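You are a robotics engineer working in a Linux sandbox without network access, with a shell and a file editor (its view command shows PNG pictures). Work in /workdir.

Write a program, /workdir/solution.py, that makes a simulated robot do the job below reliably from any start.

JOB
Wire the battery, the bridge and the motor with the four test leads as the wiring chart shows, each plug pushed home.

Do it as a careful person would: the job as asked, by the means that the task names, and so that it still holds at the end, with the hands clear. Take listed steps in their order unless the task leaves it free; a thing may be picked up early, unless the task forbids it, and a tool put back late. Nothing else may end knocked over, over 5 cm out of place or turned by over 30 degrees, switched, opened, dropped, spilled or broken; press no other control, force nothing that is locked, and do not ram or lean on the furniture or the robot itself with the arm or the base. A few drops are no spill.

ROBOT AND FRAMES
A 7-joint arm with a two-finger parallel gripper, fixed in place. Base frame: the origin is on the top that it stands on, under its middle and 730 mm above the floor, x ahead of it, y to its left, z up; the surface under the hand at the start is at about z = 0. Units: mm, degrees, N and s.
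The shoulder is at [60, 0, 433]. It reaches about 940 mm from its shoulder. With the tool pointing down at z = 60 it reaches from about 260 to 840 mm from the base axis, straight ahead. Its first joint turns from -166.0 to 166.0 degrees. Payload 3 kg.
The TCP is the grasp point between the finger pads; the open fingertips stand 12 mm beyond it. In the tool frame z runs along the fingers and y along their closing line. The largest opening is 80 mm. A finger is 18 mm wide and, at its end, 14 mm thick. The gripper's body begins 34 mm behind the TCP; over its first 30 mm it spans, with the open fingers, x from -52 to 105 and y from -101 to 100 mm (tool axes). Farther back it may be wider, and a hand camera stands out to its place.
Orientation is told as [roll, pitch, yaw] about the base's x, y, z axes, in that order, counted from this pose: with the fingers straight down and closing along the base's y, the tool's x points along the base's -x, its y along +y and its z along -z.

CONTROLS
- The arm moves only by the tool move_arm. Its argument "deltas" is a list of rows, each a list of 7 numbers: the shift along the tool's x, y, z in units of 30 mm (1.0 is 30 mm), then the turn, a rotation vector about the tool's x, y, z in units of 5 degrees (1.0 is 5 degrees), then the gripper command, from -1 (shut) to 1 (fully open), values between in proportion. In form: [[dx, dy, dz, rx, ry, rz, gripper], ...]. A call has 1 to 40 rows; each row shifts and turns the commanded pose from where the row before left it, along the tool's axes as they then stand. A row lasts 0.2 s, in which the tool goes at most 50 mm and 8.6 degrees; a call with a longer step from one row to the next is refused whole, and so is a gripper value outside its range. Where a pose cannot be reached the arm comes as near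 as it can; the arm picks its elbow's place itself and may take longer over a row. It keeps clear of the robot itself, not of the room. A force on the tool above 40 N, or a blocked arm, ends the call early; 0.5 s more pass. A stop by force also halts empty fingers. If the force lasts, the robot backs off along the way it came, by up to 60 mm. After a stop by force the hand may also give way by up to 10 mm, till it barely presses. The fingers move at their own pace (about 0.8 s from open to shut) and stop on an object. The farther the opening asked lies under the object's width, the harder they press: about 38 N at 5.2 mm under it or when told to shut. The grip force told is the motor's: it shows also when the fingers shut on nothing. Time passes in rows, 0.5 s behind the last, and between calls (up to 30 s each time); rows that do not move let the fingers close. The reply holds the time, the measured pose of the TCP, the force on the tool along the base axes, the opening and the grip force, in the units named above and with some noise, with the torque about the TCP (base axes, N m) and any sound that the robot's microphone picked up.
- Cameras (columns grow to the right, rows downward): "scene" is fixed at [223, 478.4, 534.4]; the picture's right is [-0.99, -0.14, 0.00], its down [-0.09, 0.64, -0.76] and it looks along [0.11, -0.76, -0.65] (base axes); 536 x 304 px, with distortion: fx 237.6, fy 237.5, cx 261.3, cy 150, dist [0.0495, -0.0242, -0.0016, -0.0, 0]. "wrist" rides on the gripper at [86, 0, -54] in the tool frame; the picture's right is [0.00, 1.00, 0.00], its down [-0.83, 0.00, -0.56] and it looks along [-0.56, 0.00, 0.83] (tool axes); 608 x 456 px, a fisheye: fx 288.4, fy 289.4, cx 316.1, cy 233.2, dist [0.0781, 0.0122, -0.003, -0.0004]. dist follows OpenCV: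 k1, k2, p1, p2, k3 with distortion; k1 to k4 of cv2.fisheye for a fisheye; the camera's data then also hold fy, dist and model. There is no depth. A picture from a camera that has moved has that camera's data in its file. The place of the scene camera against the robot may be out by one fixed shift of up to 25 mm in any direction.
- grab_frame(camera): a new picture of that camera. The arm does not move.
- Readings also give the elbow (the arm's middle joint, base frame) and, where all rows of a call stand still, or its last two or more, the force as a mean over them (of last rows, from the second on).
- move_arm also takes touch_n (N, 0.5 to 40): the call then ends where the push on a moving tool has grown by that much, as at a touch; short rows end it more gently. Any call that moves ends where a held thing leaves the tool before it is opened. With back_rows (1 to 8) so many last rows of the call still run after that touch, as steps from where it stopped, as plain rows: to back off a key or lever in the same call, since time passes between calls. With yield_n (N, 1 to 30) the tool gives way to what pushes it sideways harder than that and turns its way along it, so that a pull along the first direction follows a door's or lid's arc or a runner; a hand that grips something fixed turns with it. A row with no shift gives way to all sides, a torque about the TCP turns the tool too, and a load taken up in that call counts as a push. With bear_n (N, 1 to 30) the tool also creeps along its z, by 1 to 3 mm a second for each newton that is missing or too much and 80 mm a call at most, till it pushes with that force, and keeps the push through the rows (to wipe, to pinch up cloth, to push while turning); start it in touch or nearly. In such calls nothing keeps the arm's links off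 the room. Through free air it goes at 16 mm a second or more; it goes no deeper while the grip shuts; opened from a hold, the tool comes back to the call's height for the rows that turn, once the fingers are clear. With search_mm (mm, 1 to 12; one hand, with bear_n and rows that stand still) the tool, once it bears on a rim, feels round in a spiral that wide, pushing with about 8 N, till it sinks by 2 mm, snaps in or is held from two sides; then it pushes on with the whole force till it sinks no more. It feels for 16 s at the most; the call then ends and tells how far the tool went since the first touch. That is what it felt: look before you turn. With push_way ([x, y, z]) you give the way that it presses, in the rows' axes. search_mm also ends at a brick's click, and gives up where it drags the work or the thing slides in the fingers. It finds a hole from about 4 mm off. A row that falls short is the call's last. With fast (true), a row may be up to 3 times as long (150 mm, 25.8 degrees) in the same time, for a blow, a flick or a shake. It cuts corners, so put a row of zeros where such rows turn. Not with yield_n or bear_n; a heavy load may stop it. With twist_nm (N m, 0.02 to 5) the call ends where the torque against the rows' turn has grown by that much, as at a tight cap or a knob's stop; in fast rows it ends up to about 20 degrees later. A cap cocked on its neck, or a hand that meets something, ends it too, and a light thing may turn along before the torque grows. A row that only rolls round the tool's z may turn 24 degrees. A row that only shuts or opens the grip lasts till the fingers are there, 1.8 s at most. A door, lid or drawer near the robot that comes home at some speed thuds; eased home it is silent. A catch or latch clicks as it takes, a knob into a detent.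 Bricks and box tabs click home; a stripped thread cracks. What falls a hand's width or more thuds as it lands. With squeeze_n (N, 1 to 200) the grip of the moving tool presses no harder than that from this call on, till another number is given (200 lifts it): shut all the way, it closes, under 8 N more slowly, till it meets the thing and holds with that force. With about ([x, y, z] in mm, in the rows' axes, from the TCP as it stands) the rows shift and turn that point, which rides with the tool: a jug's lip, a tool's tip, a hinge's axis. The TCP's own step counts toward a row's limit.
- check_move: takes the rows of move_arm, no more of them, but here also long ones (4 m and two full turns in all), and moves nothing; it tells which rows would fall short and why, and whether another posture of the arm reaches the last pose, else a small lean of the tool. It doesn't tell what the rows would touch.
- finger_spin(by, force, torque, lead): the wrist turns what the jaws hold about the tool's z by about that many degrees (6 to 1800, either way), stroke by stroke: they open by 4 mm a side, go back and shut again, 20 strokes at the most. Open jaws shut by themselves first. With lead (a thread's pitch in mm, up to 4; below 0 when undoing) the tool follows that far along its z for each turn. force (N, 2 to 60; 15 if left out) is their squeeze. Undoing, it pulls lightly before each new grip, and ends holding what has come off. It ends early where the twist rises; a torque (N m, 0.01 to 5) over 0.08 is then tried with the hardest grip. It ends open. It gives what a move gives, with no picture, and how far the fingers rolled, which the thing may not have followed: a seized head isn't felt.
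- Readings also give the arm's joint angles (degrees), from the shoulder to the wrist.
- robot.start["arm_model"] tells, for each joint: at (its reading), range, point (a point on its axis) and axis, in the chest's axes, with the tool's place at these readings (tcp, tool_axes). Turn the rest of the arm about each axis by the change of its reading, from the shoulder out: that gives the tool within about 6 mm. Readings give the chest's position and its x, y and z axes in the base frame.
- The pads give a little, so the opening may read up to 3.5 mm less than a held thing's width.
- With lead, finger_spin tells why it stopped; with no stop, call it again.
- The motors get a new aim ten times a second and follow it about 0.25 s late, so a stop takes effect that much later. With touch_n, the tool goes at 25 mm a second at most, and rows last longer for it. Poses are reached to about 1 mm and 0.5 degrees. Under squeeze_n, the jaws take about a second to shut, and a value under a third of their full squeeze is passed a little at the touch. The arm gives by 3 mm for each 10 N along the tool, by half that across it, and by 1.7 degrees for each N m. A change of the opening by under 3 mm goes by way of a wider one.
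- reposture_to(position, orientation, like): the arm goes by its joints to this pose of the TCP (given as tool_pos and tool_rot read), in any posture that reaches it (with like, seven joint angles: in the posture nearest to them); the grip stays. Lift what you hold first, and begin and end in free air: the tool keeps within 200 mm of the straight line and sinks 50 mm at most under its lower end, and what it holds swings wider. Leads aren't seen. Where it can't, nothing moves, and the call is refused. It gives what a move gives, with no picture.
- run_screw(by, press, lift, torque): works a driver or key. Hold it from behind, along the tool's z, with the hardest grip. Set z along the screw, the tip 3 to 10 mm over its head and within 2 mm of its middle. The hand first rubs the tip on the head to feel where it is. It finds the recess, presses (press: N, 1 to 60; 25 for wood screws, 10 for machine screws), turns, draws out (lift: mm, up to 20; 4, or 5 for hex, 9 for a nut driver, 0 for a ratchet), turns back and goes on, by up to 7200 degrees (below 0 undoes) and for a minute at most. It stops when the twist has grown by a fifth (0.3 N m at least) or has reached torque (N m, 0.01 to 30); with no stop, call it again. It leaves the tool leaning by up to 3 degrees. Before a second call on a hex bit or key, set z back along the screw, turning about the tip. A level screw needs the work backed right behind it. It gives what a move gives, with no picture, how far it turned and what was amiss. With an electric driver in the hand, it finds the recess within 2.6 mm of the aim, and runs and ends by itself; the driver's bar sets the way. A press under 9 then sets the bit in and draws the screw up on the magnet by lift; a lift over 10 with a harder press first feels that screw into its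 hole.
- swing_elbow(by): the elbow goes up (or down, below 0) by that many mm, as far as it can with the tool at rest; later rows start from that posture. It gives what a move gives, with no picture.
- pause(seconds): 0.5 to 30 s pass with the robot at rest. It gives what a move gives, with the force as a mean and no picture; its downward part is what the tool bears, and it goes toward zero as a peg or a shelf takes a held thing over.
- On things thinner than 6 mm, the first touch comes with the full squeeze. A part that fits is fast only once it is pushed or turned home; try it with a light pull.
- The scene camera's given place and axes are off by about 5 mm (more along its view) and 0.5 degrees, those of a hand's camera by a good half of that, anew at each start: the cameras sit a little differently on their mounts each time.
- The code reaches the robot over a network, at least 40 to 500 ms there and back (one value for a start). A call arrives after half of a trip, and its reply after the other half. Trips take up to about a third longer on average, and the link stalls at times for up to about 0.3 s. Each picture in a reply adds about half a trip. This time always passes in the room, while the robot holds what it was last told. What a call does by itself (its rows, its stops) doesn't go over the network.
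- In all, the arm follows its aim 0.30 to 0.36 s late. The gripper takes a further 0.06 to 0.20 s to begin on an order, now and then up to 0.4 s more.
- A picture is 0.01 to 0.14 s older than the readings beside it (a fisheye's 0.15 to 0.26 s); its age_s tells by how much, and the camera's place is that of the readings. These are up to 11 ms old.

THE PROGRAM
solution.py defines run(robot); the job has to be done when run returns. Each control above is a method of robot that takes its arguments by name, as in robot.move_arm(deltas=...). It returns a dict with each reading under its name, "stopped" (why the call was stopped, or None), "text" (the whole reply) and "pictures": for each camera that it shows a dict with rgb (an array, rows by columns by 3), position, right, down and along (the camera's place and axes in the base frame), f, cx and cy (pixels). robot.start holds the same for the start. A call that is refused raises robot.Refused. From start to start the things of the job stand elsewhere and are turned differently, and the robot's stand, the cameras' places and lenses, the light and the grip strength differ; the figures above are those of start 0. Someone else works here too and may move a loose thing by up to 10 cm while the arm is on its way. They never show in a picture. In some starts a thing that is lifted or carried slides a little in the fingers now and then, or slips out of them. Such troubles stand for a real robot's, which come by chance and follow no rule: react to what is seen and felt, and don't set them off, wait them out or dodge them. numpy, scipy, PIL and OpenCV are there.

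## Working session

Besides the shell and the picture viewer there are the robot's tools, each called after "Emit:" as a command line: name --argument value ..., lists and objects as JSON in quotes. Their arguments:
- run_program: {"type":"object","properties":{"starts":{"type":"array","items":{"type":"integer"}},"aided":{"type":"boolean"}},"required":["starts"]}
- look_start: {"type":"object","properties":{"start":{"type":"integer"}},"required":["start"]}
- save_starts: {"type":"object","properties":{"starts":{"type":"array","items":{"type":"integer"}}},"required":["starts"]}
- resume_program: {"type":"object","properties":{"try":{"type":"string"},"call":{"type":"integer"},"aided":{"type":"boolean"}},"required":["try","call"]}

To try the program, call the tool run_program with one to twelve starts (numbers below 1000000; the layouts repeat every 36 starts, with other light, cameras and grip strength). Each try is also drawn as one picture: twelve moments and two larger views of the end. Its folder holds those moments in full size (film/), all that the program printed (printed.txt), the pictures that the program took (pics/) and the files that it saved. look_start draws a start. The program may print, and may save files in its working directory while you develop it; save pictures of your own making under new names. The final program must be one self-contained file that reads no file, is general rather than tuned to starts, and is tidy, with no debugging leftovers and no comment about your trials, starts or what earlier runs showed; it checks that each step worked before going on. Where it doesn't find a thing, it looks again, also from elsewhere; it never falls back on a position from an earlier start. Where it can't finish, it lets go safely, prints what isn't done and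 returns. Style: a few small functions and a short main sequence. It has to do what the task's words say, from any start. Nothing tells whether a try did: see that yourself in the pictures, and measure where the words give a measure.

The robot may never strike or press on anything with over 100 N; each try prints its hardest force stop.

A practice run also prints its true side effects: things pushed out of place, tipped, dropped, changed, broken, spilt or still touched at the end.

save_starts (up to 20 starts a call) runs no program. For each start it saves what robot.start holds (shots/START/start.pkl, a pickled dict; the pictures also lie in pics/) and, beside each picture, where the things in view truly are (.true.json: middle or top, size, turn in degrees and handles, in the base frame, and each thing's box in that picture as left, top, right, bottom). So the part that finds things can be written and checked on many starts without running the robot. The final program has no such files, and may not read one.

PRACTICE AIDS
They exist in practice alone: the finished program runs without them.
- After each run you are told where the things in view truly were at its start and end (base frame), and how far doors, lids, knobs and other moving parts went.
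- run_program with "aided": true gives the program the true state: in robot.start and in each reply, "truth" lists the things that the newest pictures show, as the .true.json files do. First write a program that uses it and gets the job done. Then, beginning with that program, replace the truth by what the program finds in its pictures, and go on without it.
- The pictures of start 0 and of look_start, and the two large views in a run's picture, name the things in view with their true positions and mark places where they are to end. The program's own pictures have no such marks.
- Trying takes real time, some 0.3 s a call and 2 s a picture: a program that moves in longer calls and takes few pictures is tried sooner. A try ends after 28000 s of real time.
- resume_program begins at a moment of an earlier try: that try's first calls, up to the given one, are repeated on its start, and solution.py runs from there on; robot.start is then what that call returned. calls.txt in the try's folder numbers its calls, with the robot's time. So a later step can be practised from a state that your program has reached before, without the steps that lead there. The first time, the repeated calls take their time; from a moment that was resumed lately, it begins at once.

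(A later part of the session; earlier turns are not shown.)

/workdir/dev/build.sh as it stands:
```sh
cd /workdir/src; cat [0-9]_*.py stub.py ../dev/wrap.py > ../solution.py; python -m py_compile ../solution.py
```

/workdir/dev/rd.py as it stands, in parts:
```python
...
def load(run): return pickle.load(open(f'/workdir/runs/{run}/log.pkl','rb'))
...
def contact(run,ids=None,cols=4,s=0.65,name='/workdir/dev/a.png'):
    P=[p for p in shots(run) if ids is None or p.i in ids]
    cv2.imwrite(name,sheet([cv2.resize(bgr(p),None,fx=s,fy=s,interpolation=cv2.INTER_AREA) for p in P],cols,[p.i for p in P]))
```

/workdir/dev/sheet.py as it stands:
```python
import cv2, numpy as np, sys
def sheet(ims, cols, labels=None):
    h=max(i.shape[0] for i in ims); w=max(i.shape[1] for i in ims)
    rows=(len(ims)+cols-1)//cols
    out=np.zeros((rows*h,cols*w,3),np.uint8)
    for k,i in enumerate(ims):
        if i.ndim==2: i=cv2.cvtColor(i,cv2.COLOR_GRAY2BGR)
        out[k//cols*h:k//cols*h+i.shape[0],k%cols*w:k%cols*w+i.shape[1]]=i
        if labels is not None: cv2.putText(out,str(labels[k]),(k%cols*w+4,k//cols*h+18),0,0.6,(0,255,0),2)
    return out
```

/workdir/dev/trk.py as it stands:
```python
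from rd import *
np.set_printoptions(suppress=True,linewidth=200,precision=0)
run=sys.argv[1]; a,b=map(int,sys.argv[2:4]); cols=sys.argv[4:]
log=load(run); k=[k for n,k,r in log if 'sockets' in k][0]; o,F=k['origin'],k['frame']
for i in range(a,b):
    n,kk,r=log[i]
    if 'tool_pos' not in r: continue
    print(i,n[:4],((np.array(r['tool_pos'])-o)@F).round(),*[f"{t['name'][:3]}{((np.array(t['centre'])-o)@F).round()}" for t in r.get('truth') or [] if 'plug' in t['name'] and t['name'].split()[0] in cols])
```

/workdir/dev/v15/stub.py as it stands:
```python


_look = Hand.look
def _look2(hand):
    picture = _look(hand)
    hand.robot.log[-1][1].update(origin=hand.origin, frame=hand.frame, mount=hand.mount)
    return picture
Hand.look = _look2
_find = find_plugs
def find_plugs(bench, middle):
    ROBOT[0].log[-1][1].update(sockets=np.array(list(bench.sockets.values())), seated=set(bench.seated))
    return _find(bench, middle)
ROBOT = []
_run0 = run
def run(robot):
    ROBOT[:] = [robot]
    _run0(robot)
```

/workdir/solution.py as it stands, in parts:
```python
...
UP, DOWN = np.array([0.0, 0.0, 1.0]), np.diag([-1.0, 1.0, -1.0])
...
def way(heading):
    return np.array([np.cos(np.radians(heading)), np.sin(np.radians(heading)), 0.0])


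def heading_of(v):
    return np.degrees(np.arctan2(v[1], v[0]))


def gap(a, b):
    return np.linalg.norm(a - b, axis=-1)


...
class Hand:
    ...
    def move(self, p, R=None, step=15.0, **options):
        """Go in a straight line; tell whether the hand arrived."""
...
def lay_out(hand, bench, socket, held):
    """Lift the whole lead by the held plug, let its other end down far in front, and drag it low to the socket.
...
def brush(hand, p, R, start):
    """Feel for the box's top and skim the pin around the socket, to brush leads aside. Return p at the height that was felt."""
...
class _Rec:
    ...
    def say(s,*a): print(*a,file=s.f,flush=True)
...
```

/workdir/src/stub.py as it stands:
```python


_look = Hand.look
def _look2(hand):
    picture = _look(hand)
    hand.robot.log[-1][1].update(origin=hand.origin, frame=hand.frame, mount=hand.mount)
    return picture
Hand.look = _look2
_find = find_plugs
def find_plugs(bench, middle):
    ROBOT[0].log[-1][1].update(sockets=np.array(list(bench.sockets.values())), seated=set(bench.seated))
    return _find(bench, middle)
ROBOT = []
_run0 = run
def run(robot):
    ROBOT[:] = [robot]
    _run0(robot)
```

View /workdir/runs/018_start26/film.png

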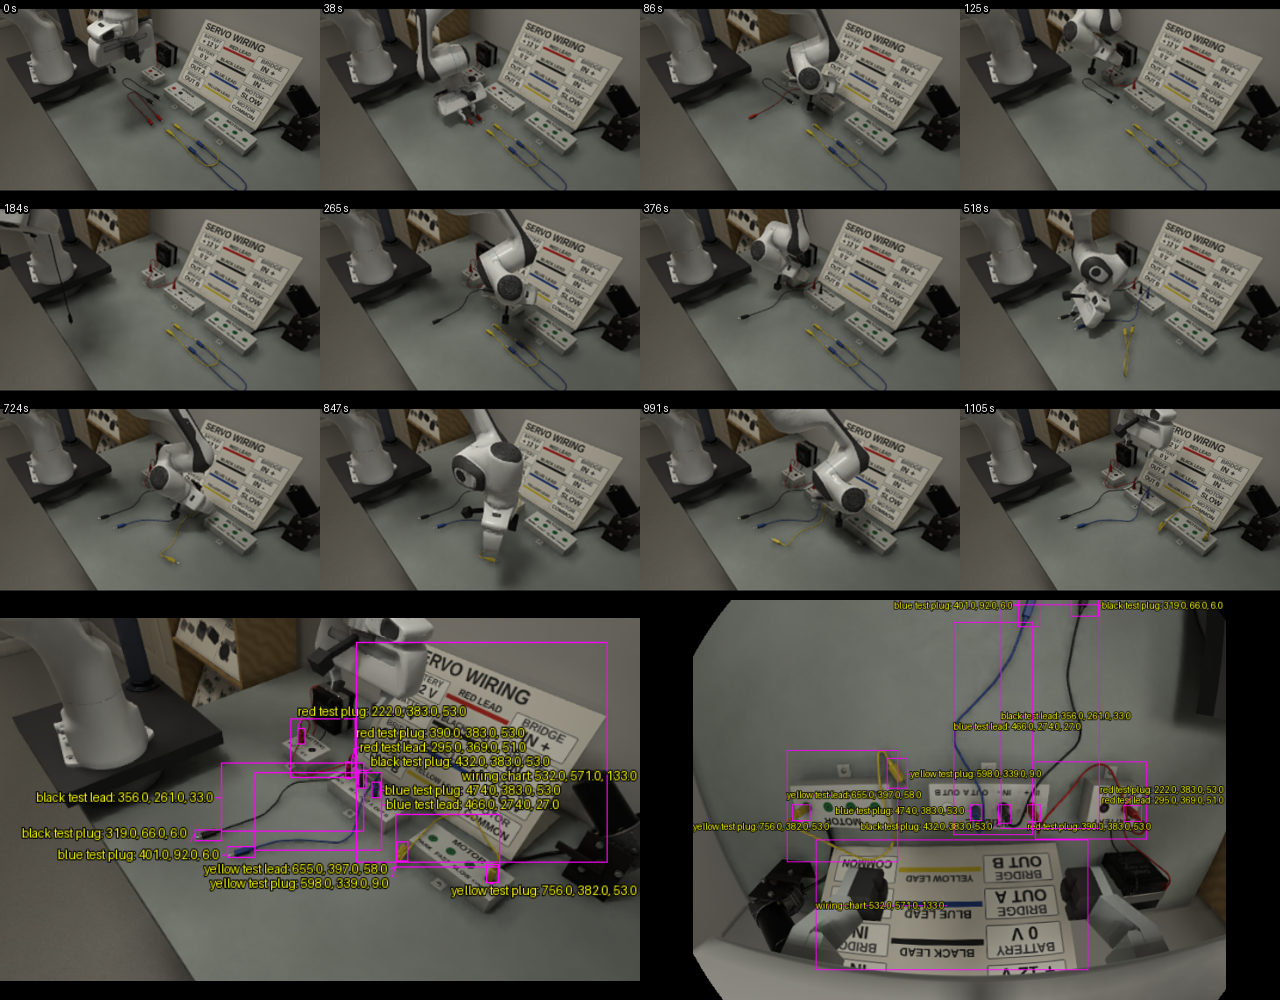

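```bash
cd /workdir/dev; cat tilt.py; sed -n '/^== COMMON/,$p' ../runs/018_start26/trace.txt | awk '/rescue/{f=1} f' | head -75 | cut -c1-170 | grep -v reposture; python trk.py 018_start26 205 275 yellow | cut -c1-120 | awk 'NR%2==0'
```

```text
from rd import *
for run in sys.argv[1:]:
    log=load(run); out=[]; t0=None
    for i,(n,k,r) in enumerate(log):
        if 'tool_pos' not in r: continue
        pl=[t for t in r.get('truth') or [] if 'plug' in t['name'] and gap(np.array(t['centre']),r['tool_pos'])<25]
        R=turn('xyz',r['tool_rot'])@DOWN
        if pl and 8<r['width']<13:
            u=R@[.7071,0,.7071]; exp=np.degrees(np.arccos(-u[2]))
            if t0 is None: t0=r['clock']; out.append(f"\n{i} {pl[0]['name'][:3]} F{r['gripper_force']:.0f}:")
            if r['tool_pos'][2]>84 or exp>45: out.append(f"{r['clock']-t0:.0f}s/z{r['tool_pos'][2]:.0f}/e{exp:.0f}:{pl[0]['tilt']-exp:.0f}")
        else: t0=None
    print(run,*out)
rescue
198 941.0 repo  [544.4,206.9,229.0] [10.2,-18.8,95.9] F[0.2,0.4,0.2] w30.4/0 q[14,18,4,127,28,45,-100]  
199 942.9 repo  [535.3,272.7,182.7] [0.1,-45.0,99.9] F[-0.3,0.2,-0.1] w30.4/0 q[14,27,7,126,70,44,-140]  
200 945.1 move7  [529.6,304.1,98.2] [0.2,-45.0,99.9] F[0.4,-0.1,-0.3] w30.4/0 q[15,40,10,119,77,38,-147]  
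201 946.5 move2  [529.6,304.2,98.1] [0.2,-45.0,99.9] F[0.2,-0.1,0.6] w23.7/0 q[15,40,10,118,77,38,-147]  {'mean force': [0.16, 0.16, -0.15]}
202 952.5 move26 {'touch_n': 8} [517.2,372.4,64.5] [0.2,-45.0,99.9] F[0.8,1.0,1.1] w23.7/0 q[20,48,14,111,81,33,-147]  
203 953.8 move2  [517.6,372.1,64.8] [0.1,-45.0,99.9] F[2.3,-0.5,1.0] w11.1/22 q[20,48,14,111,81,33,-147]  {'mean force': [0.9, -0.15, 0.58]}
204 956.4 move9  [517.7,372.3,91.0] [0.2,-45.0,99.9] F[-0.2,-0.3,-0.8] w11.1/22 q[20,44,14,114,80,33,-144]  {'heard': 'pop'}
lay out -84 -40
205 958.8 move7  [517.1,372.6,219.1] [0.2,-45.0,99.9] F[0.9,-0.1,0.1] w11.1/22 q[21,25,12,123,72,38,-130]  
206 960.6 repo  [544.9,143.3,330.0] [-15.4,-46.5,136.6] F[-0.4,0.4,-0.4] w11.1/22 q[-4,12,6,122,44,75,-151]  
207 962.6 repo  [572.2,-86.6,440.0] [-0.2,-45.0,140.2] F[-0.2,-0.5,0.4] w11.1/23 q[-20,22,3,88,17,112,-156]  
208 965.2 move9  [572.8,-86.1,310.1] [-0.2,-45.0,140.3] F[-1.0,0.0,-0.2] w11.1/22 q[-19,29,3,97,16,96,-160]  
209 968.9 move15  [544.9,176.8,173.1] [-0.2,-45.0,140.3] F[0.1,0.3,-0.8] w11.1/22 q[-5,36,15,111,26,68,-148]  
210 970.2 repo  [544.4,177.5,173.0] [0.4,-45.0,139.8] F[0.3,-0.4,-1.1] w11.1/22 q[5,35,5,110,32,70,-151]  
211 972.8 move9  [534.6,266.0,91.3] [-0.2,-45.0,140.3] F[-0.4,0.2,-0.5] w11.1/22 q[10,48,9,104,35,60,-149]  
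212 977.6 move20 {'touch_n': 10} [525.9,360.4,87.3] [-0.2,-45.0,140.3] F[0.8,0.1,-0.3] w11.1/22 q[17,52,12,98,37,58,-142]  
213 979.8 move7 {'touch_n': 8} [524.6,385.1,85.9] [-0.2,-45.0,140.3] F[-0.8,0.2,-0.1] w11.1/22 q[18,53,13,95,37,58,-140]  
214 grab_frame {'camera': 'wrist'} taken
215 982.5 move14 {'touch_n': 4} [524.1,385.0,78.6] [-0.2,-45.0,140.3] F[0.0,-0.3,1.8] w11.1/22 q[18,54,13,95,37,57,-140] stopped in row 10: the force on the tool changed 
216 987.9 move23 {'touch_n': 8} [518.0,384.6,79.2] [-0.2,-45.0,140.3] F[-0.4,0.6,0.8] w11.1/22 q[18,54,14,96,37,56,-140]  
brush 0.7 
217 989.5 move4 {'touch_n': 15} [522.5,377.8,84.6] [0.1,-49.8,140.1] F[-0.1,0.1,-0.3] w11.1/22 q[15,55,15,94,37,61,-141]  
218 grab_frame {'camera': 'wrist'} taken
219 990.7 move1  [522.3,376.5,82.2] [0.2,-49.8,140.0] F[0.1,-0.3,-0.1] w11.1/22 q[15,56,15,94,37,61,-141]  
220 994.0 move26 {'touch_n': 20} [523.0,377.4,77.2] [0.1,-50.4,140.2] F[1.0,-0.3,1.3] w11.1/22 q[14,57,15,93,37,62,-141] stopped in row 13: the force on the tool changed 
push -5 1.5 0 13.6 
221 995.0 move1  [520.7,376.2,86.8] [0.1,-49.9,139.7] F[0.7,-0.1,-0.2] w11.1/22 q[14,55,15,95,37,61,-141]  
222 996.1 move2 {'touch_n': 15} [518.3,379.5,84.0] [0.1,-49.9,139.7] F[0.2,0.1,0.3] w11.1/22 q[14,55,16,95,37,60,-141]  
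223 997.1 move1  [519.5,379.4,81.8] [0.2,-49.9,139.7] F[-0.5,-0.3,1.0] w11.1/22 q[15,56,16,94,37,60,-141]  
224 1000.4 move26 {'touch_n': 20} [520.6,379.0,76.5] [0.1,-49.8,139.7] F[0.3,0.8,1.6] w11.2/22 q[14,56,16,94,37,60,-141] stopped in row 13: the force on the tool changed 
push -5 5 0 12.9 
225 1001.3 move1  [519.1,379.3,87.1] [0.3,-49.8,139.6] F[0.1,-0.1,-0.9] w11.2/22 q[14,55,16,95,37,60,-140]  
226 1002.7 move3 {'touch_n': 15} [522.4,375.6,84.1] [0.2,-46.7,139.7] F[1.0,-0.2,-1.0] w11.2/21 q[15,54,15,96,36,58,-140]  
227 grab_frame {'camera': 'wrist'} taken
228 1003.9 move1  [523.2,376.7,82.0] [0.2,-46.7,139.7] F[0.1,-0.5,-0.9] w11.2/22 q[15,54,15,96,36,58,-140]  
229 1007.2 move26 {'touch_n': 20} [524.2,376.7,75.3] [0.5,-47.2,139.6] F[0.4,0.1,0.3] w11.3/22 q[15,56,15,94,36,58,-140] stopped in row 13: the force on the tool changed 
push -2 0 0 11.7 
230 1008.1 move1  [523.5,377.3,87.6] [0.4,-46.7,139.6] F[0.6,0.0,0.2] w11.3/22 q[15,54,15,96,35,58,-139]  
231 1009.5 move3 {'touch_n': 8} [515.7,384.6,86.9] [-0.4,-44.6,140.2] F[-1.6,-0.2,0.0] w11.3/21 q[16,52,16,98,36,55,-139]  
232 grab_frame {'camera': 'wrist'} taken
233 1013.1 move14 {'touch_n': 4} [516.3,384.5,76.0] [-0.4,-44.5,140.2] F[-0.5,0.4,2.0] w11.3/23 q[16,54,16,97,35,54,-140] stopped in row 14: the force on the tool changed
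234 1018.5 move23 {'touch_n': 8} [514.1,379.1,76.9] [-0.4,-44.5,140.2] F[-0.3,-0.4,-0.9] w11.3/22 q[15,53,16,98,35,54,-140]  
brush -1.9 
235 1020.0 move4 {'touch_n': 15} [522.0,377.5,81.5] [-0.3,-50.1,140.5] F[-0.1,-0.9,-0.9] w11.3/22 q[13,56,17,94,35,60,-141]  
236 grab_frame {'camera': 'wrist'} taken
237 1021.2 move1  [522.1,377.0,79.8] [-0.3,-50.0,140.5] F[0.1,-0.2,-0.1] w11.3/22 q[13,56,17,94,35,60,-141]  
238 1025.6 move26 {'touch_n': 20} [527.9,373.9,67.1] [-0.4,-50.1,140.5] F[0.9,0.7,0.9] w11.3/22 q[12,59,17,92,34,60,-141] stopped in row 19: the force on the tool changed
push -5 1.5 0 6.1 
239 1029.8 move17 {'touch_n': 28} [530.3,372.4,54.8] [-0.1,-50.4,140.3] F[-2.7,-8.5,22.6] w11.3/22 q[12,61,17,90,34,61,-141]  
harder -6.2 
240 1032.0 move2  [530.3,372.3,54.8] [-0.1,-50.5,140.3] F[-0.7,-0.2,-0.4] w19.7/0 q[12,61,17,90,34,61,-141]  {'mean force': [-0.01, -0.09, 0.45]}
241 1034.7 move10  [574.1,332.5,89.8] [-0.5,-44.9,140.6] F[-0.7,-0.3,0.1] w21.8/0 q[11,56,14,90,30,63,-140]  
== OUT B
242 1036.0 repo  [601.7,311.3,183.1] [0.1,-44.9,140.1] F[0.2,0.5,-0.4] w21.8/0 q[15,47,5,89,35,74,-139]  
243 1038.2 move7  [577.3,331.2,98.2] [0.2,-44.9,140.1] F[0.5,1.2,-0.4] w21.8/0 q[16,55,7,89,36,66,-142]  
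244 grab_frame {'camera': 'wrist'} taken
hscore 0.37
height OUT B [-0.3] 0.0
245 1040.6 move7  [601.6,311.0,183.1] [0.2,-44.9,140.1] F[0.2,0.0,-0.4] w21.8/0 q[15,47,6,88,35,74,-139]  
== COMMON
246 1043.4 repo  [526.4,140.6,274.7] [-0.1,8.0,90.1] F[0.1,-0.5,0.4] w21.8/0 q[20,5,-2,138,-12,40,-63]  
247 grab_frame {'camera': 'wrist'} taken
248 1046.3 repo  [696.5,243.4,251.8] [0.0,28.0,90.1] F[-1.3,0.3,0.0] w21.8/0 q[28,43,-2,82,-25,71,-52]  
249 grab_frame {'camera': 'wrist'} taken
plugs yel[ 278 -284    6]-174/0.88
pick [ 278. -284.    6.] -174 0 3 3.8
250 1052.1 repo  [539.1,100.3,102.2] [-0.2,44.8,6.3] F[-0.1,-0.2,0.0] w21.8/0 q[11,48,0,98,3,79,2]  
251 1053.3 move2  [538.9,100.6,101.9] [-0.1,44.8,6.5] F[-0.5,0.2,0.1] w21.8/0 q[11,48,0,98,3,79,2]  {'mean force': [-0.19, -0.13, -0.06]}
252 grab_frame {'camera': 'wrist'} taken
close [1.4 1.2 0. ] 0 0.94
253 1055.4 move5  [508.6,97.9,41.2] [-0.1,44.9,6.0] F[0.6,-0.2,0.3] w21.8/0 q[11,52,0,102,4,71,2]  
254 1058.1 move10 {'touch_n': 5} [508.8,97.9,16.1] [-0.1,44.9,6.0] F[-0.7,-0.3,0.3] w21.8/0 q[11,56,0,99,4,69,2]  
255 1059.5 move2  [508.7,97.8,16.0] [-0.1,44.9,6.0] F[-0.5,-0.2,0.2] w11.5/22 q[11,56,0,99,4,69,2]  {'mean force': [0.15, 0.0, -0.12]}
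256 grab_frame {'camera': 'wrist'} taken
206 repo [ 324. -239.  330.] yel[ 319. -229.  319.] yel[ 386. -187.   11.]
208 move [ 352. -469.  310.] yel[ 343. -461.  298.] yel[ 302. -439.    7.]
210 repo [ 324. -205.  173.] yel[ 315. -198.  161.] yel[ 299. -405.    8.]
212 move [305. -22.  87.] yel[296. -15.  76.] yel[ 283. -312.    8.]
215 move [304.   2.  79.] yel[295.   9.  67.] yel[ 278. -287.    8.]
217 move [302.  -5.  85.] yel[292.   3.  74.] yel[ 278. -287.    8.]
220 move [302.  -5.  77.] yel[292.   2.  67.] yel[ 278. -287.    8.]
222 move [298.  -3.  84.] yel[288.   5.  74.] yel[ 278. -287.    8.]
224 move [300.  -4.  77.] yel[289.   4.  67.] yel[ 277. -286.    7.]
226 move [302.  -7.  84.] yel[292.   0.  74.] yel[ 277. -286.    7.]
229 move [304.  -6.  75.] yel[293.   2.  67.] yel[ 277. -286.    7.]
231 move [295.   2.  87.] yel[285.  10.  78.] yel[ 277. -284.    7.]
234 move [294.  -4.  77.] yel[283.   4.  68.] yel[ 277. -284.    7.]
237 move [302.  -6.  80.] yel[290.   3.  72.] yel[ 277. -284.    7.]
239 move [310. -10.  55.] yel[296.   1.  56.] yel[ 277. -284.    7.]
241 move [353. -50.  90.] yel[287.   6.  46.] yel[ 278. -283.    8.]
243 move [357. -52.  98.] yel[287.   6.  46.] yel[ 278. -283.    8.]
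246 repo [ 306. -242.  275.] yel[287.   6.  46.] yel[ 278. -283.    8.]
250 repo [ 318. -282.  102.] yel[287.   6.  46.] yel[ 278. -283.    8.]
253 move [ 288. -285.   41.] yel[287.   6.  46.] yel[ 278. -283.    8.]
255 move [ 288. -285.   16.] yel[287.   3.  46.] yel[ 279. -286.    6.]
258 repo [542. -41. 237.] yel[374. -31.   8.] yel[540. -32. 228.]
260 move [536.  14.  98.] yel[374. -37.   8.] yel[534.  24.  88.]
263 move [542.  -2.  76.] yel[375. -39.   8.] yel[540.   8.  67.]
265 move [537.  -9.  83.] yel[377. -44.   9.] yel[535.   0.  74.]
268 move [538. -10.  62.] yel[377. -44.   9.] yel[535.  -1.  53.]
270 move [548. -78.  98.] yel[377. -44.   9.] yel[535.  -1.  53.]
273 move [ 554. -109.  182.] yel[377. -44.   9.] yel[535.  -1.  53.]
```

```bash
cd /workdir/dev; python tilt.py 018_start26 | cut -c1-900; python -c "
from rd import *
log=load('018_start26'); print([i for i,(n,k,r) in enumerate(log) if n=='grab_frame'])
contact('018_start26',[97,218,236,244],2,1.0)"; grep -n -B3 -A12 'wide 16.2' ../runs/018_start26/trace.txt | cut -c1-150
```

```text
018_start26 
13 yel F22: 0s/z19/e90:0 4s/z219/e90:-0 7s/z329/e55:0 10s/z440/e0:1 13s/z310/e0:-0 17s/z172/e0:-0 18s/z173/e0:-0 20s/z91/e0:-0 25s/z90/e0:-0 26s/z87/e0:-0 43s/z85/e6:6 
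66 yel F22: 0s/z17/e90:-0 3s/z221/e90:3 5s/z330/e56:3 8s/z439/e0:3 10s/z311/e0:3 14s/z174/e0:3 15s/z173/e0:3 18s/z91/e0:3 22s/z88/e0:3 24s/z86/e0:3 
203 yel F22: 3s/z91/e0:2 5s/z219/e0:2 7s/z330/e11:0 9s/z440/e0:2 11s/z310/e0:2 15s/z173/e0:2 16s/z173/e0:2 19s/z91/e0:2 24s/z87/e0:2 26s/z86/e0:2 36s/z85/e5:-2 41s/z87/e5:-1 48s/z87/e5:2 49s/z84/e2:2 54s/z88/e2:8 56s/z87/e1:6 
255 yel F22: 0s/z16/e90:0 2s/z130/e90:0 7s/z237/e0:1 8s/z212/e0:1 11s/z98/e0:1 13s/z85/e0:1
[4, 6, 10, 14, 24, 28, 39, 41, 43, 45, 47, 58, 60, 63, 67, 77, 81, 87, 91, 93, 99, 112, 114, 120, 133, 135, 139, 149, 151, 155, 165, 167, 170, 180, 182, 185, 195, 197, 214, 218, 227, 232, 236, 244, 247, 249, 252, 256, 262, 266, 272, 279]
130-100 762.5 move5  [634.8,140.1,41.3] [0.3,45.1,-144.3] F[-0.7,-1.1,-0.3] w26.5/0 q[21,49,-8,112,143,31,23]  
131-101 765.3 move10 {'touch_n': 5} [635.0,140.2,16.2] [0.3,45.1,-144.3] F[0.3,0.0,0.4] w26.5/0 q[21,53,-8,110,144,32,22]  
132-102 766.6 move2  [635.0,140.1,16.1] [0.3,45.1,-143.8] F[0.2,0.0,-0.3] w16.2/22 q[21,53,-8,110,144,32,22]  {'mean force': [0.07, 0.16, -0.26]}
133:wide 16.2
134-103 768.0 move2  [635.0,140.1,16.1] [0.3,45.1,-143.8] F[0.0,-0.7,0.3] w26.0/0 q[21,53,-8,110,144,32,22]  {'mean force': [-0.17, -0.22, -0.13]}
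135-104 769.0 move1  [634.6,140.1,20.0] [0.3,45.1,-143.8] F[0.0,-0.9,0.6] w26.0/0 q[21,52,-8,110,144,32,22]  
136-105 770.6 move2  [634.6,140.1,20.0] [0.3,45.1,-143.8] F[-0.3,-0.6,-0.9] w15.4/22 q[21,52,-8,110,144,32,22]  {'mean force': [0.26, -0.15, -0.27]}
137-TROUBLE the fingers did not close on the plug
138-106 771.9 move2  [634.6,140.1,19.9] [0.3,45.1,-143.8] F[-0.4,1.1,-0.5] w30.6/0 q[21,52,-8,110,144,32,22]  {'mean force': [0.22, 0.29, -0.05]}
139-107 774.5 move9  [634.5,139.3,150.1] [0.3,45.0,-143.8] F[0.3,0.3,-0.1] w30.6/0 q[19,33,-5,120,134,23,30]  
140-== COMMON
141-108 776.5 repo  [641.9,178.7,175.8] [35.9,33.9,-62.3] F[-0.2,-0.5,-0.2] w30.6/0 q[17,32,-5,119,97,39,0]  
142-109 778.4 repo  [649.1,216.6,200.6] [34.7,11.9,-4.9] F[0.5,-0.1,0.5] w30.6/0 q[19,35,-6,107,54,53,-18]  
143-110 780.3 repo  [656.1,254.7,226.2] [15.9,8.5,47.4] F[0.2,-0.1,0.8] w30.6/0 q[24,40,-4,89,14,67,-33]  
144-111 782.2 repo  [663.8,292.9,252.0] [-0.1,28.0,90.1] F[0.1,0.6,0.4] w30.6/0 q[33,42,-2,83,-24,72,-48]  
145-112 grab_frame {'camera': 'wrist'} taken
```

View /workdir/dev/a.png

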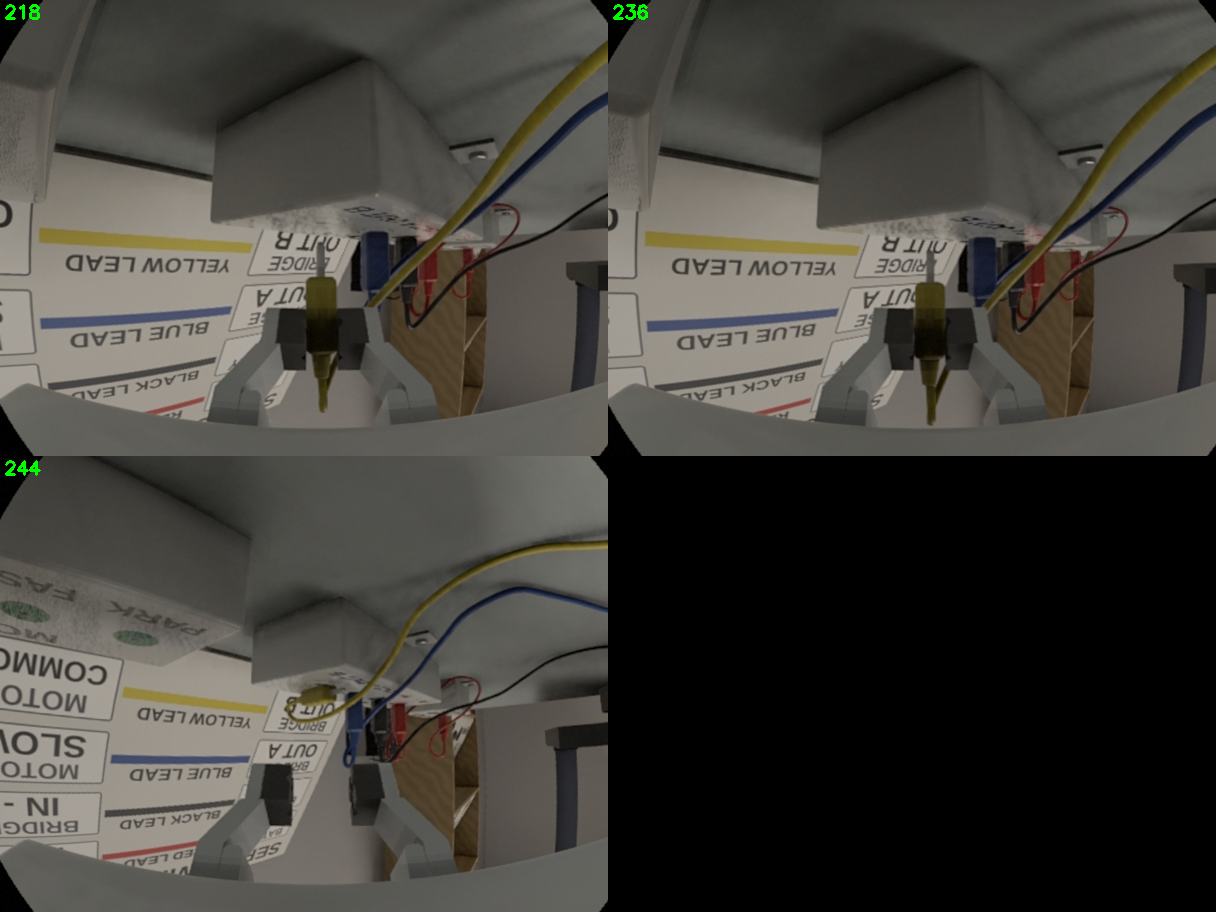

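```bash
cd /workdir; grep -n 'search_mm\|bear_n' dev/*.py dev/v15/* | cut -c1-200 | head; grep -h -o "touch_n': [0-9]*" runs/00*/trace.txt | sort | uniq -c; grep -l search_mm runs/*/trace.txt | head; grep -h hscore runs/01[4-7]*/trace.txt | awk '{print $2}' | sort -n | awk '{a[NR]=$1} END{print NR; for(p=0;p<=20;p++) printf "%s ", a[int(p*(NR-1)/20)+1]}'; echo; grep -h '^push' runs/01[3-7]*/trace.txt | awk '{printf "%s ", $5}' | tr ' ' '\n' | sort -n | awk '{c[int($1)]++} END{for(k=-7;k<22;k++) printf "%d:%d ", k, c[k]}'
```

```text
dev/act_v2.py:159:        hand.send([[0, 0, 0, 0, 0, 0, -1]] * 5, bear_n=22, search_mm=6, push_way=(-UP @ R).tolist())
     22 touch_n': 15
      5 touch_n': 18
      8 touch_n': 4
     14 touch_n': 5
runs/009_start19/trace.txt
runs/014_start13/trace.txt
runs/014_start28/trace.txt
runs/014_start4/trace.txt
runs/014_start9/trace.txt
398
0.39 0.52 0.55 0.56 0.57 0.58 0.59 0.6 0.61 0.61 0.62 0.63 0.63 0.64 0.65 0.66 0.67 0.69 0.7 0.72 0.85 
-7:4 -6:2 -5:0 -4:1 -3:1 -2:0 -1:12 0:83 1:24 2:54 3:22 4:11 5:3 6:4 7:1 8:0 9:1 10:2 11:0 12:16 13:28 14:37 15:10 16:4 17:2 18:0 19:0 20:0 21:0 
```

```bash
cd /workdir; grep -h -B2 -A2 search_mm runs/014_start{13,28,4,9}/trace.txt | cut -c1-260 | head -50; python - <<'E'
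import pickle
log=pickle.load(open('/workdir/runs/017_start34/log.pkl','rb'))
n=0
for i,(a,k,r) in enumerate(log):
    if k.get('touch_n')==20 and n<3: print(i,r['text'][:900]); n+=1
E
```

```text
insert OUT B depth 13.8  error [-0.2  0.1 -0. ]
112 grab_frame {'camera': 'wrist'} taken
113 198.1 move5 {'bear_n': 22,'search_mm': 6,'push_way': [0.7071067811865476,0.0,0.7071067811865475]} [630.9,-101.2,62.8] [-0.1,-46.4,55.0] F[-0.2,0.2,0.9] w11.3/26 q[-27,47,9,112,80,38,-149] stopped in row 5: it sank and bears again,or is held from two sides;
search -0.3 snap
114 grab_frame {'camera': 'wrist'} taken
--
insert COMMON depth 41.7  error [0. 0. 0.]
165 grab_frame {'camera': 'wrist'} taken
166 287.5 move5 {'bear_n': 22,'search_mm': 6,'push_way': [0.7071067811865476,0.0,0.7071067811865475]} [271.2,792.7,101.0] [-0.2,-44.8,145.0] F[-0.3,0.2,0.3] w11.4/34 q[59,94,36,24,11,60,-94]  {'mean force': [-0.12, -0.04, -0.19], 'out of reach, approached as f
search 37.7 
167 grab_frame {'camera': 'wrist'} taken
--
insert COMMON depth 28.1  error [0. 0. 0.]
197 grab_frame {'camera': 'wrist'} taken
198 348.9 move5 {'bear_n': 22,'search_mm': 6,'push_way': [0.7071067811865476,0.0,0.7071067811865475]} [270.4,789.2,87.5] [-0.4,-44.8,145.1] F[0.5,0.0,-0.5] w11.4/33 q[56,96,44,27,1,58,-94]  {'mean force': [0.04, -0.04, -0.19], 'out of reach, approached as far 
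search 24.2 
199 grab_frame {'camera': 'wrist'} taken
--
insert COMMON depth 17.1  error [0. 0. 0.]
230 grab_frame {'camera': 'wrist'} taken
231 413.5 move5 {'bear_n': 22,'search_mm': 6,'push_way': [0.7071067811865476,0.0,0.7071067811865475]} [271.1,788.0,78.3] [-0.7,-44.6,144.8] F[-0.5,-0.9,-0.5] w11.1/34 q[56,96,43,27,2,57,-94]  {'mean force': [-0.01, -0.04, -0.18], 'out of reach, approached as f
search 15.0 
232 grab_frame {'camera': 'wrist'} taken
--
insert OUT A depth 17.6  error [ 0.2 -0.1  0. ]
81 grab_frame {'camera': 'wrist'} taken
82 171.9 move5 {'bear_n': 22,'search_mm': 6,'push_way': [0.7071067811865476,0.0,0.7071067811865475]} [324.3,-474.3,67.3] [0.5,-47.6,-0.2] F[0.7,-0.2,2.3] w11.1/41 q[-73,43,4,120,92,42,-156] stopped in row 5: it sank and bears again,or is held from two sides;  
search 3.9 snap
83 grab_frame {'camera': 'wrist'} taken
--
insert COMMON depth 14.1  error [-0.4  0.1 -0. ]
156 grab_frame {'camera': 'wrist'} taken
157 295.5 move5 {'bear_n': 22,'search_mm': 6,'push_way': [0.7071067811865476,0.0,0.7071067811865475]} [759.3,227.5,74.5] [0.4,-44.8,99.7] F[-5.2,-2.2,8.5] w11.5/21 q[3,70,10,66,44,57,-122]  {'mean force': [-0.35, -0.36, 7.7], 'the tool went since the first tou
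search 11.2 
158 grab_frame {'camera': 'wrist'} taken
61 clock: 118.6
tool_pos: [324.8, -397.3, 76.8]
tool_rot: [0.2, -47.4, 40.2]
wrist_force: [0.1, -0.8, 2.2]
ft_torque: [0.02, -0.01, 0.02]
width: 11.1
gripper_force: 31.7
joint angles: [-82.2, 42.0, 13.4, 121.7, 48.7, 48.9, -154.0]
elbow: [114.1, -267.4, 611.3]
joints allow a turn about the tool's z of: [280.0, -120.0]
chest position: [-0.2, -0.0, 432.9]
chest axes: [[1.0, 0.0, 0.0], [0.0, 1.0, 0.0], [0.0, 0.0, 1.0]]
stopped in row 11: the force on the tool changed by as much as was asked; the commanded pose now lies on the row's line, as far along as the tool got
65 clock: 126.7
tool_pos: [325.7, -396.4, 62.8]
tool_rot: [-0.1, -49.4, 39.7]
wrist_force: [-2.5, -2.2, 1.1]
ft_torque: [-0.04, -0.02, 0.01]
width: 11.1
gripper_force: 31.5
joint angles: [-83.2, 44.9, 13.8, 120.1, 49.7, 49.5, -155.7]
elbow: [113.4, -275.6, 600.6]
joints allow a turn about the tool's z of: [280.0, -120.0]
chest position: [-0.2, -0.0, 432.9]
chest axes: [[1.0, 0.0, 0.0], [0.0, 1.0, 0.0], [0.0, 0.0, 1.0]]
heard: snap
stopped in row 22: the force on the tool changed by as much as was asked; the commanded pose now lies on the row's line, as far along as the tool got
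97 clock: 184.5
tool_pos: [325.1, -224.7, 64.6]
tool_rot: [-0.3, -47.8, 20.7]
wrist_force: [3.2, -0.6, -0.3]
ft_torque: [0.03, -0.2, -0.02]
width: 11.3
gripper_force: 32.1
joint angles: [-55.8, 32.7, 0.1, 148.5, 105.1, 48.1, -181.9]
elbow: [195.9, -198.6, 651.4]
joints allow a turn about the tool's z of: [300.0, -30.0]
chest position: [-0.2, -0.0, 432.9]
chest axes: [[1.0, 0.0, 0.0], [0.0, 1.0, 0.0], [0.0, 0.0, 1.0]]
heard: snap
stopped in row 21: the force on the tool changed by as much as was asked; the commanded pose now lies on the row's line, as far along as the tool got
```

```bash
cd /workdir/dev; cat > e3.py <<'E'

class Done(BaseException): pass
def plug_in(hand, bench, socket, held):
    p, R = lay_out(hand, bench, socket, held)
    p = brush(hand, p, R, -70)
    def light(back, aside, n):
        aim = p - back * way(heading_of(R[:, 0])) + aside * R[:, 1]
        hand.move(aim + 19 * UP, R, step=3)
        aim = aim - ((hand.p - hand.aim[0]) * [1, 1, 0]).clip(-1.5, 1.5)
        hand.move(aim + 18 * UP); hand.heard = ''
        hand.move(aim + 4 * UP, step=1.2, touch_n=n)
        t = min((t for t in hand.reply['truth'] if 'plug' in t['name']), key=lambda t: gap(np.array(t['centre']), hand.reply['tool_pos']))
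        say('LIGHT', back, aside, n, round(hand.p[2] - p[2], 1), hand.heard, t['tilt'], ((np.array(t['centre']) - hand.origin) @ hand.frame - bench.sockets[socket]).round(1))
        return aim
    for back in (-3, -1.5, 0, 1.5, 3, 4.5, 6, 7.5):
        aim = light(back, 0, 5)
        hand.move(aim + 19 * UP, step=4)
        if hand.p[2] > 500: break
    res = []
    for back in (0, 2, 4):
        aim = light(back, 0, 3)
        for n in (3, 5, 8, 12, 16):
            hand.move(hand.aim[0] - 12 * UP, step=1.2, touch_n=n)
            say('STEP', n, round(hand.p[2] - p[2], 1), hand.heard, hand.reply['wrist_force'])
            if n >= 8 and hand.p[2] - p[2] > 13: break
        hand.move(aim + 19 * UP, step=4)
    raise Done
_r3 = run
def run(robot):
    try: _r3(robot)
    except Done: pass
E
sh build.sh; cat e3.py >> ../solution.py
```

```text
(no output)
```

Emit:
run_program --starts '[26,34,4]' --aided true

```text
start 26: the program ran to its end; ended at 156 s after 92 calls; force stops 0; side effects: wr red a is still touched; picture: runs/019_start26/film.png
truly, at the start (base frame, mm): red test lead middle [343.0, 227.0, 2.0]; red test plug middle [461.0, 194.0, 6.0], turned -95.0 degrees; red test plug middle [465.0, 236.0, 6.0], turned -96.0 degrees; black test lead middle [241.0, 278.0, 2.0]; black test plug middle [363.0, 269.0, 6.0], turned -84.0 degrees; black test plug middle [358.0, 311.0, 6.0], turned -84.0 degrees; blue test lead middle [775.0, 249.0, 2.0]; blue test plug middle [655.0, 227.0, 6.0], turned 91.0 degrees; blue test plug middle [654.0, 269.0, 6.0], turned 91.0 degrees; yellow test lead middle [662.0, 248.0, 3.0]; yellow test plug middle [545.0, 219.0, 6.0], turned 94.0 degrees; yellow test plug middle [542.0, 261.0, 6.0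], turned 94.0 degrees
truly, at the end (base frame, mm): red test lead middle [344.0, 290.0, 32.0]; red test plug middle [388.0, 386.0, 70.0], turned -140.0 degrees; red test plug middle [339.0, 92.0, 6.0], turned -4.0 degrees; black test lead middle [241.0, 278.0, 2.0]; black test plug middle [363.0, 269.0, 6.0], turned -84.0 degrees; black test plug middle [358.0, 311.0, 6.0], turned -84.0 degrees; blue test lead middle [775.0, 249.0, 2.0]; blue test plug middle [655.0, 227.0, 6.0], turned 91.0 degrees; blue test plug middle [654.0, 269.0, 6.0], turned 91.0 degrees; yellow test lead middle [662.0, 248.0, 3.0]; yellow test plug middle [545.0, 219.0, 6.0], turned 94.0 degrees; yellow test plug middle [542.0, 261.0, 6.0], turned 94.0 degrees; wiring chart middle [532.0, 571.0, 133.0], turned 2.0 degrees

start 34: the program ran to its end; ended at 197 s after 114 calls; force stops 0; side effects: wr red b is still touched; picture: runs/019_start34/film.png
truly, at the start (base frame, mm): red test lead middle [155.0, -164.0, 2.0]; red test plug middle [143.0, -286.0, 6.0], turned -176.0 degrees; red test plug middle [185.0, -283.0, 6.0], turned -176.0 degrees; black test lead middle [218.0, -273.0, 2.0]; black test plug middle [208.0, -396.0, 6.0], turned -170.0 degrees; black test plug middle [249.0, -389.0, 6.0], turned -170.0 degrees; blue test lead middle [182.0, -579.0, 2.0]; blue test plug middle [110.0, -481.0, 6.0], turned 27.0 degrees; blue test plug middle [147.0, -462.0, 6.0], turned 25.0 degrees; yellow test lead middle [181.0, -673.0, 4.0]; yellow test plug middle [172.0, -551.0, 6.0], turned -7.0 degrees; yellow test plug middle [216.0, -555.0, 6.0], turned -3.0 degrees
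truly, at the end (base frame, mm): red test lead middle [226.0, -345.0, 35.0]; red test plug middle [25.0, -306.0, 6.0], turned -85.0 degrees; red test plug middle [337.0, -386.0, 73.0], turned 130.0 degrees; black test lead middle [217.0, -273.0, 2.0]; black test plug middle [208.0, -396.0, 6.0], turned -170.0 degrees; black test plug middle [249.0, -389.0, 6.0], turned -171.0 degrees; blue test lead middle [182.0, -579.0, 2.0]; blue test plug middle [110.0, -481.0, 6.0], turned 27.0 degrees; blue test plug middle [147.0, -462.0, 6.0], turned 25.0 degrees; yellow test lead middle [181.0, -673.0, 4.0]; yellow test plug middle [172.0, -551.0, 6.0], turned -7.0 degrees; yellow test plug middle [216.0, -555.0, 6.0], turned -3.0 degrees; wiring chart middle [524.0, -455.0, 133.0], turned -91.0 degrees

start 4: the program ran to its end; ended at 181 s after 94 calls; force stops 0; side effects: wr red b is still touched; picture: runs/019_start4/film.png
truly, at the start (base frame, mm): red test lead middle [151.0, -357.0, 2.0]; red test plug middle [102.0, -467.0, 6.0], turned 161.0 degrees; red test plug middle [142.0, -481.0, 6.0], turned 161.0 degrees; black test lead middle [246.0, -235.0, 2.0]; black test plug middle [188.0, -343.0, 6.0], turned 161.0 degrees; black test plug middle [228.0, -356.0, 6.0], turned 161.0 degrees; blue test lead middle [152.0, -600.0, 2.0]; blue test plug middle [190.0, -497.0, 6.0], turned -11.0 degrees; blue test plug middle [232.0, -504.0, 6.0], turned -11.0 degrees; yellow test lead middle [207.0, -718.0, 2.0]; yellow test plug middle [181.0, -598.0, 6.0], turned 2.0 degrees; yellow test plug middle [223.0, -596.0, 6.0], turned 2.0 degrees; wiring chart middle [531.0, -498.0, 133.0], turned -90.0 degrees
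truly, at the end (base frame, mm): red test lead middle [225.0, -335.0, 37.0]; red test plug middle [23.0, -294.0, 6.0], turned -64.0 degrees; red test plug middle [336.0, -388.0, 71.0], turned 130.0 degrees; black test lead middle [246.0, -235.0, 2.0]; black test plug middle [188.0, -343.0, 6.0], turned 161.0 degrees; black test plug middle [228.0, -356.0, 6.0], turned 161.0 degrees; blue test lead middle [152.0, -600.0, 2.0]; blue test plug middle [190.0, -497.0, 6.0], turned -11.0 degrees; blue test plug middle [232.0, -504.0, 6.0], turned -11.0 degrees; yellow test lead middle [207.0, -718.0, 2.0]; yellow test plug middle [181.0, -598.0, 6.0], turned 2.0 degrees; yellow test plug middle [223.0, -596.0, 6.0], turned 2.0 degrees; wiring chart middle [531.0, -498.0, 133.0], turned -90.0 degrees
```

```bash
cd /workdir; for r in runs/019*; do echo $r; grep 'LIGHT\|STEP\|brush' $r/trace.txt; done
```

```text
runs/019_start26
brush -0.5 
LIGHT -3 0 5 15.1  0 [ 2.3 -3.4 27.4]
LIGHT -1.5 0 5 9.1  0 [ 0.3  0.6 21.4]
LIGHT 0 0 5 15.6  4 [ 1.3 -0.4 27.4]
LIGHT 1.5 0 5 9.3  4 [-0.7  1.6 21.4]
LIGHT 3 0 5 10.6  4 [-0.7  1.6 22.4]
LIGHT 4.5 0 5 15.4  4 [-2.7  3.6 27.4]
LIGHT 6 0 5 15.5  4 [-3.7  3.6 27.4]
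LIGHT 7.5 0 5 15.7  4 [-3.7  5.6 27.4]
LIGHT 0 0 3 15.6  4 [ 1.3 -0.4 27.4]
STEP 3 15.6  [-0.5, -0.6, 1.8]
STEP 5 15.6  [-0.5, -0.1, 1.7]
STEP 8 15.5  [0.1, 1.4, 2.0]
LIGHT 2 0 3 14.7  4 [-0.7  0.6 26.4]
STEP 3 13.8  [-1.0, 1.5, 0.7]
STEP 5 14.0  [0.2, 0.5, 0.7]
STEP 8 7.0  [-0.1, 1.1, 0.0]
STEP 12 4.9  [1.7, 0.8, -2.7]
STEP 16 1.7 snap [2.5, 2.4, -1.1]
LIGHT 4 0 3 15.3  2 [-1.7  2.6 27.4]
STEP 3 15.3  [0.9, 0.4, 0.7]
STEP 5 15.2  [0.0, -0.5, 1.1]
STEP 8 15.0  [1.3, 0.0, 0.9]
runs/019_start34
brush -0.6 
LIGHT -3 0 5 15.1  2 [ 2.1 -3.4 26.2]
LIGHT -1.5 0 5 15.0  3 [ 2.1 -2.4 26.2]
LIGHT 0 0 5 14.6  2 [ 1.1 -0.4 26.2]
LIGHT 1.5 0 5 9.3  3 [-0.9  0.6 20.2]
LIGHT 3 0 5 9.2  3 [-0.9  0.6 20.2]
LIGHT 4.5 0 5 14.9  2 [-1.9  2.6 26.2]
LIGHT 6 0 5 14.8  2 [-2.9  3.6 26.2]
LIGHT 7.5 0 5 15.1  2 [-3.9  5.6 26.2]
LIGHT 0 0 3 14.9  3 [ 1.1 -1.4 26.2]
STEP 3 14.9  [0.3, 0.0, 1.4]
STEP 5 14.9  [-0.2, 0.2, 1.2]
STEP 8 14.9  [-0.7, 0.7, 1.3]
LIGHT 2 0 3 13.2  2 [-0.9  0.6 24.2]
STEP 3 13.4  [0.4, -1.5, 0.5]
STEP 5 13.2  [1.2, -0.6, 0.6]
STEP 8 5.7  [0.7, -1.0, -2.1]
STEP 12 5.0  [1.5, -0.6, 0.2]
STEP 16 1.1 snap [0.7, -0.5, 1.4]
LIGHT 4 0 3 13.9  3 [-1.9  0.6 25.2]
STEP 3 13.8  [-0.4, -0.6, -0.1]
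STEP 5 13.7  [-0.8, -2.2, 0.6]
STEP 8 6.6  [-2.8, -1.4, -3.2]
STEP 12 5.6  [-2.6, -2.6, -2.6]
STEP 16 3.2  [-3.2, -2.5, -3.1]
runs/019_start4
brush -0.7 
LIGHT -3 0 5 14.8  0 [ 2.1 -2.5 26.9]
LIGHT -1.5 0 5 14.1  0 [ 1.1 -0.5 25.9]
LIGHT 0 0 5 10.5  0 [ 0.1 -0.5 21.9]
LIGHT 1.5 0 5 15.0  0 [-1.9  2.5 26.9]
LIGHT 3 0 5 15.1  0 [-0.9  2.5 26.9]
LIGHT 4.5 0 5 15.1  0 [-1.9  3.5 26.9]
LIGHT 6 0 5 14.9  0 [-3.9  4.5 26.9]
LIGHT 7.5 0 5 15.0  0 [-4.9  5.5 26.9]
LIGHT 0 0 3 13.5  0 [ 0.1  0.5 25.9]
STEP 3 13.4  [-0.9, 0.3, 1.1]
STEP 5 9.1  [-1.0, 0.8, -3.3]
STEP 8 5.8  [-0.4, 0.4, 0.7]
STEP 12 4.9  [0.7, 0.3, -0.3]
STEP 16 1.2 snap [0.3, 0.4, 0.8]
LIGHT 2 0 3 13.0  0 [ 0.1 -0.5 24.9]
STEP 3 13.0  [-1.5, -1.1, 0.1]
STEP 5 9.6  [-1.8, -2.6, -3.2]
STEP 8 6.4  [-0.8, -3.0, -3.5]
STEP 12 5.6  [-1.7, -2.0, -1.1]
STEP 16 1.0 snap [-1.3, -1.8, 1.6]
LIGHT 4 0 3 14.7  0 [-1.9  3.5 26.9]
STEP 3 14.7  [0.4, -0.3, 1.7]
STEP 5 14.7  [0.1, 0.9, 1.2]
STEP 8 14.7  [0.6, 0.8, 1.4]
```

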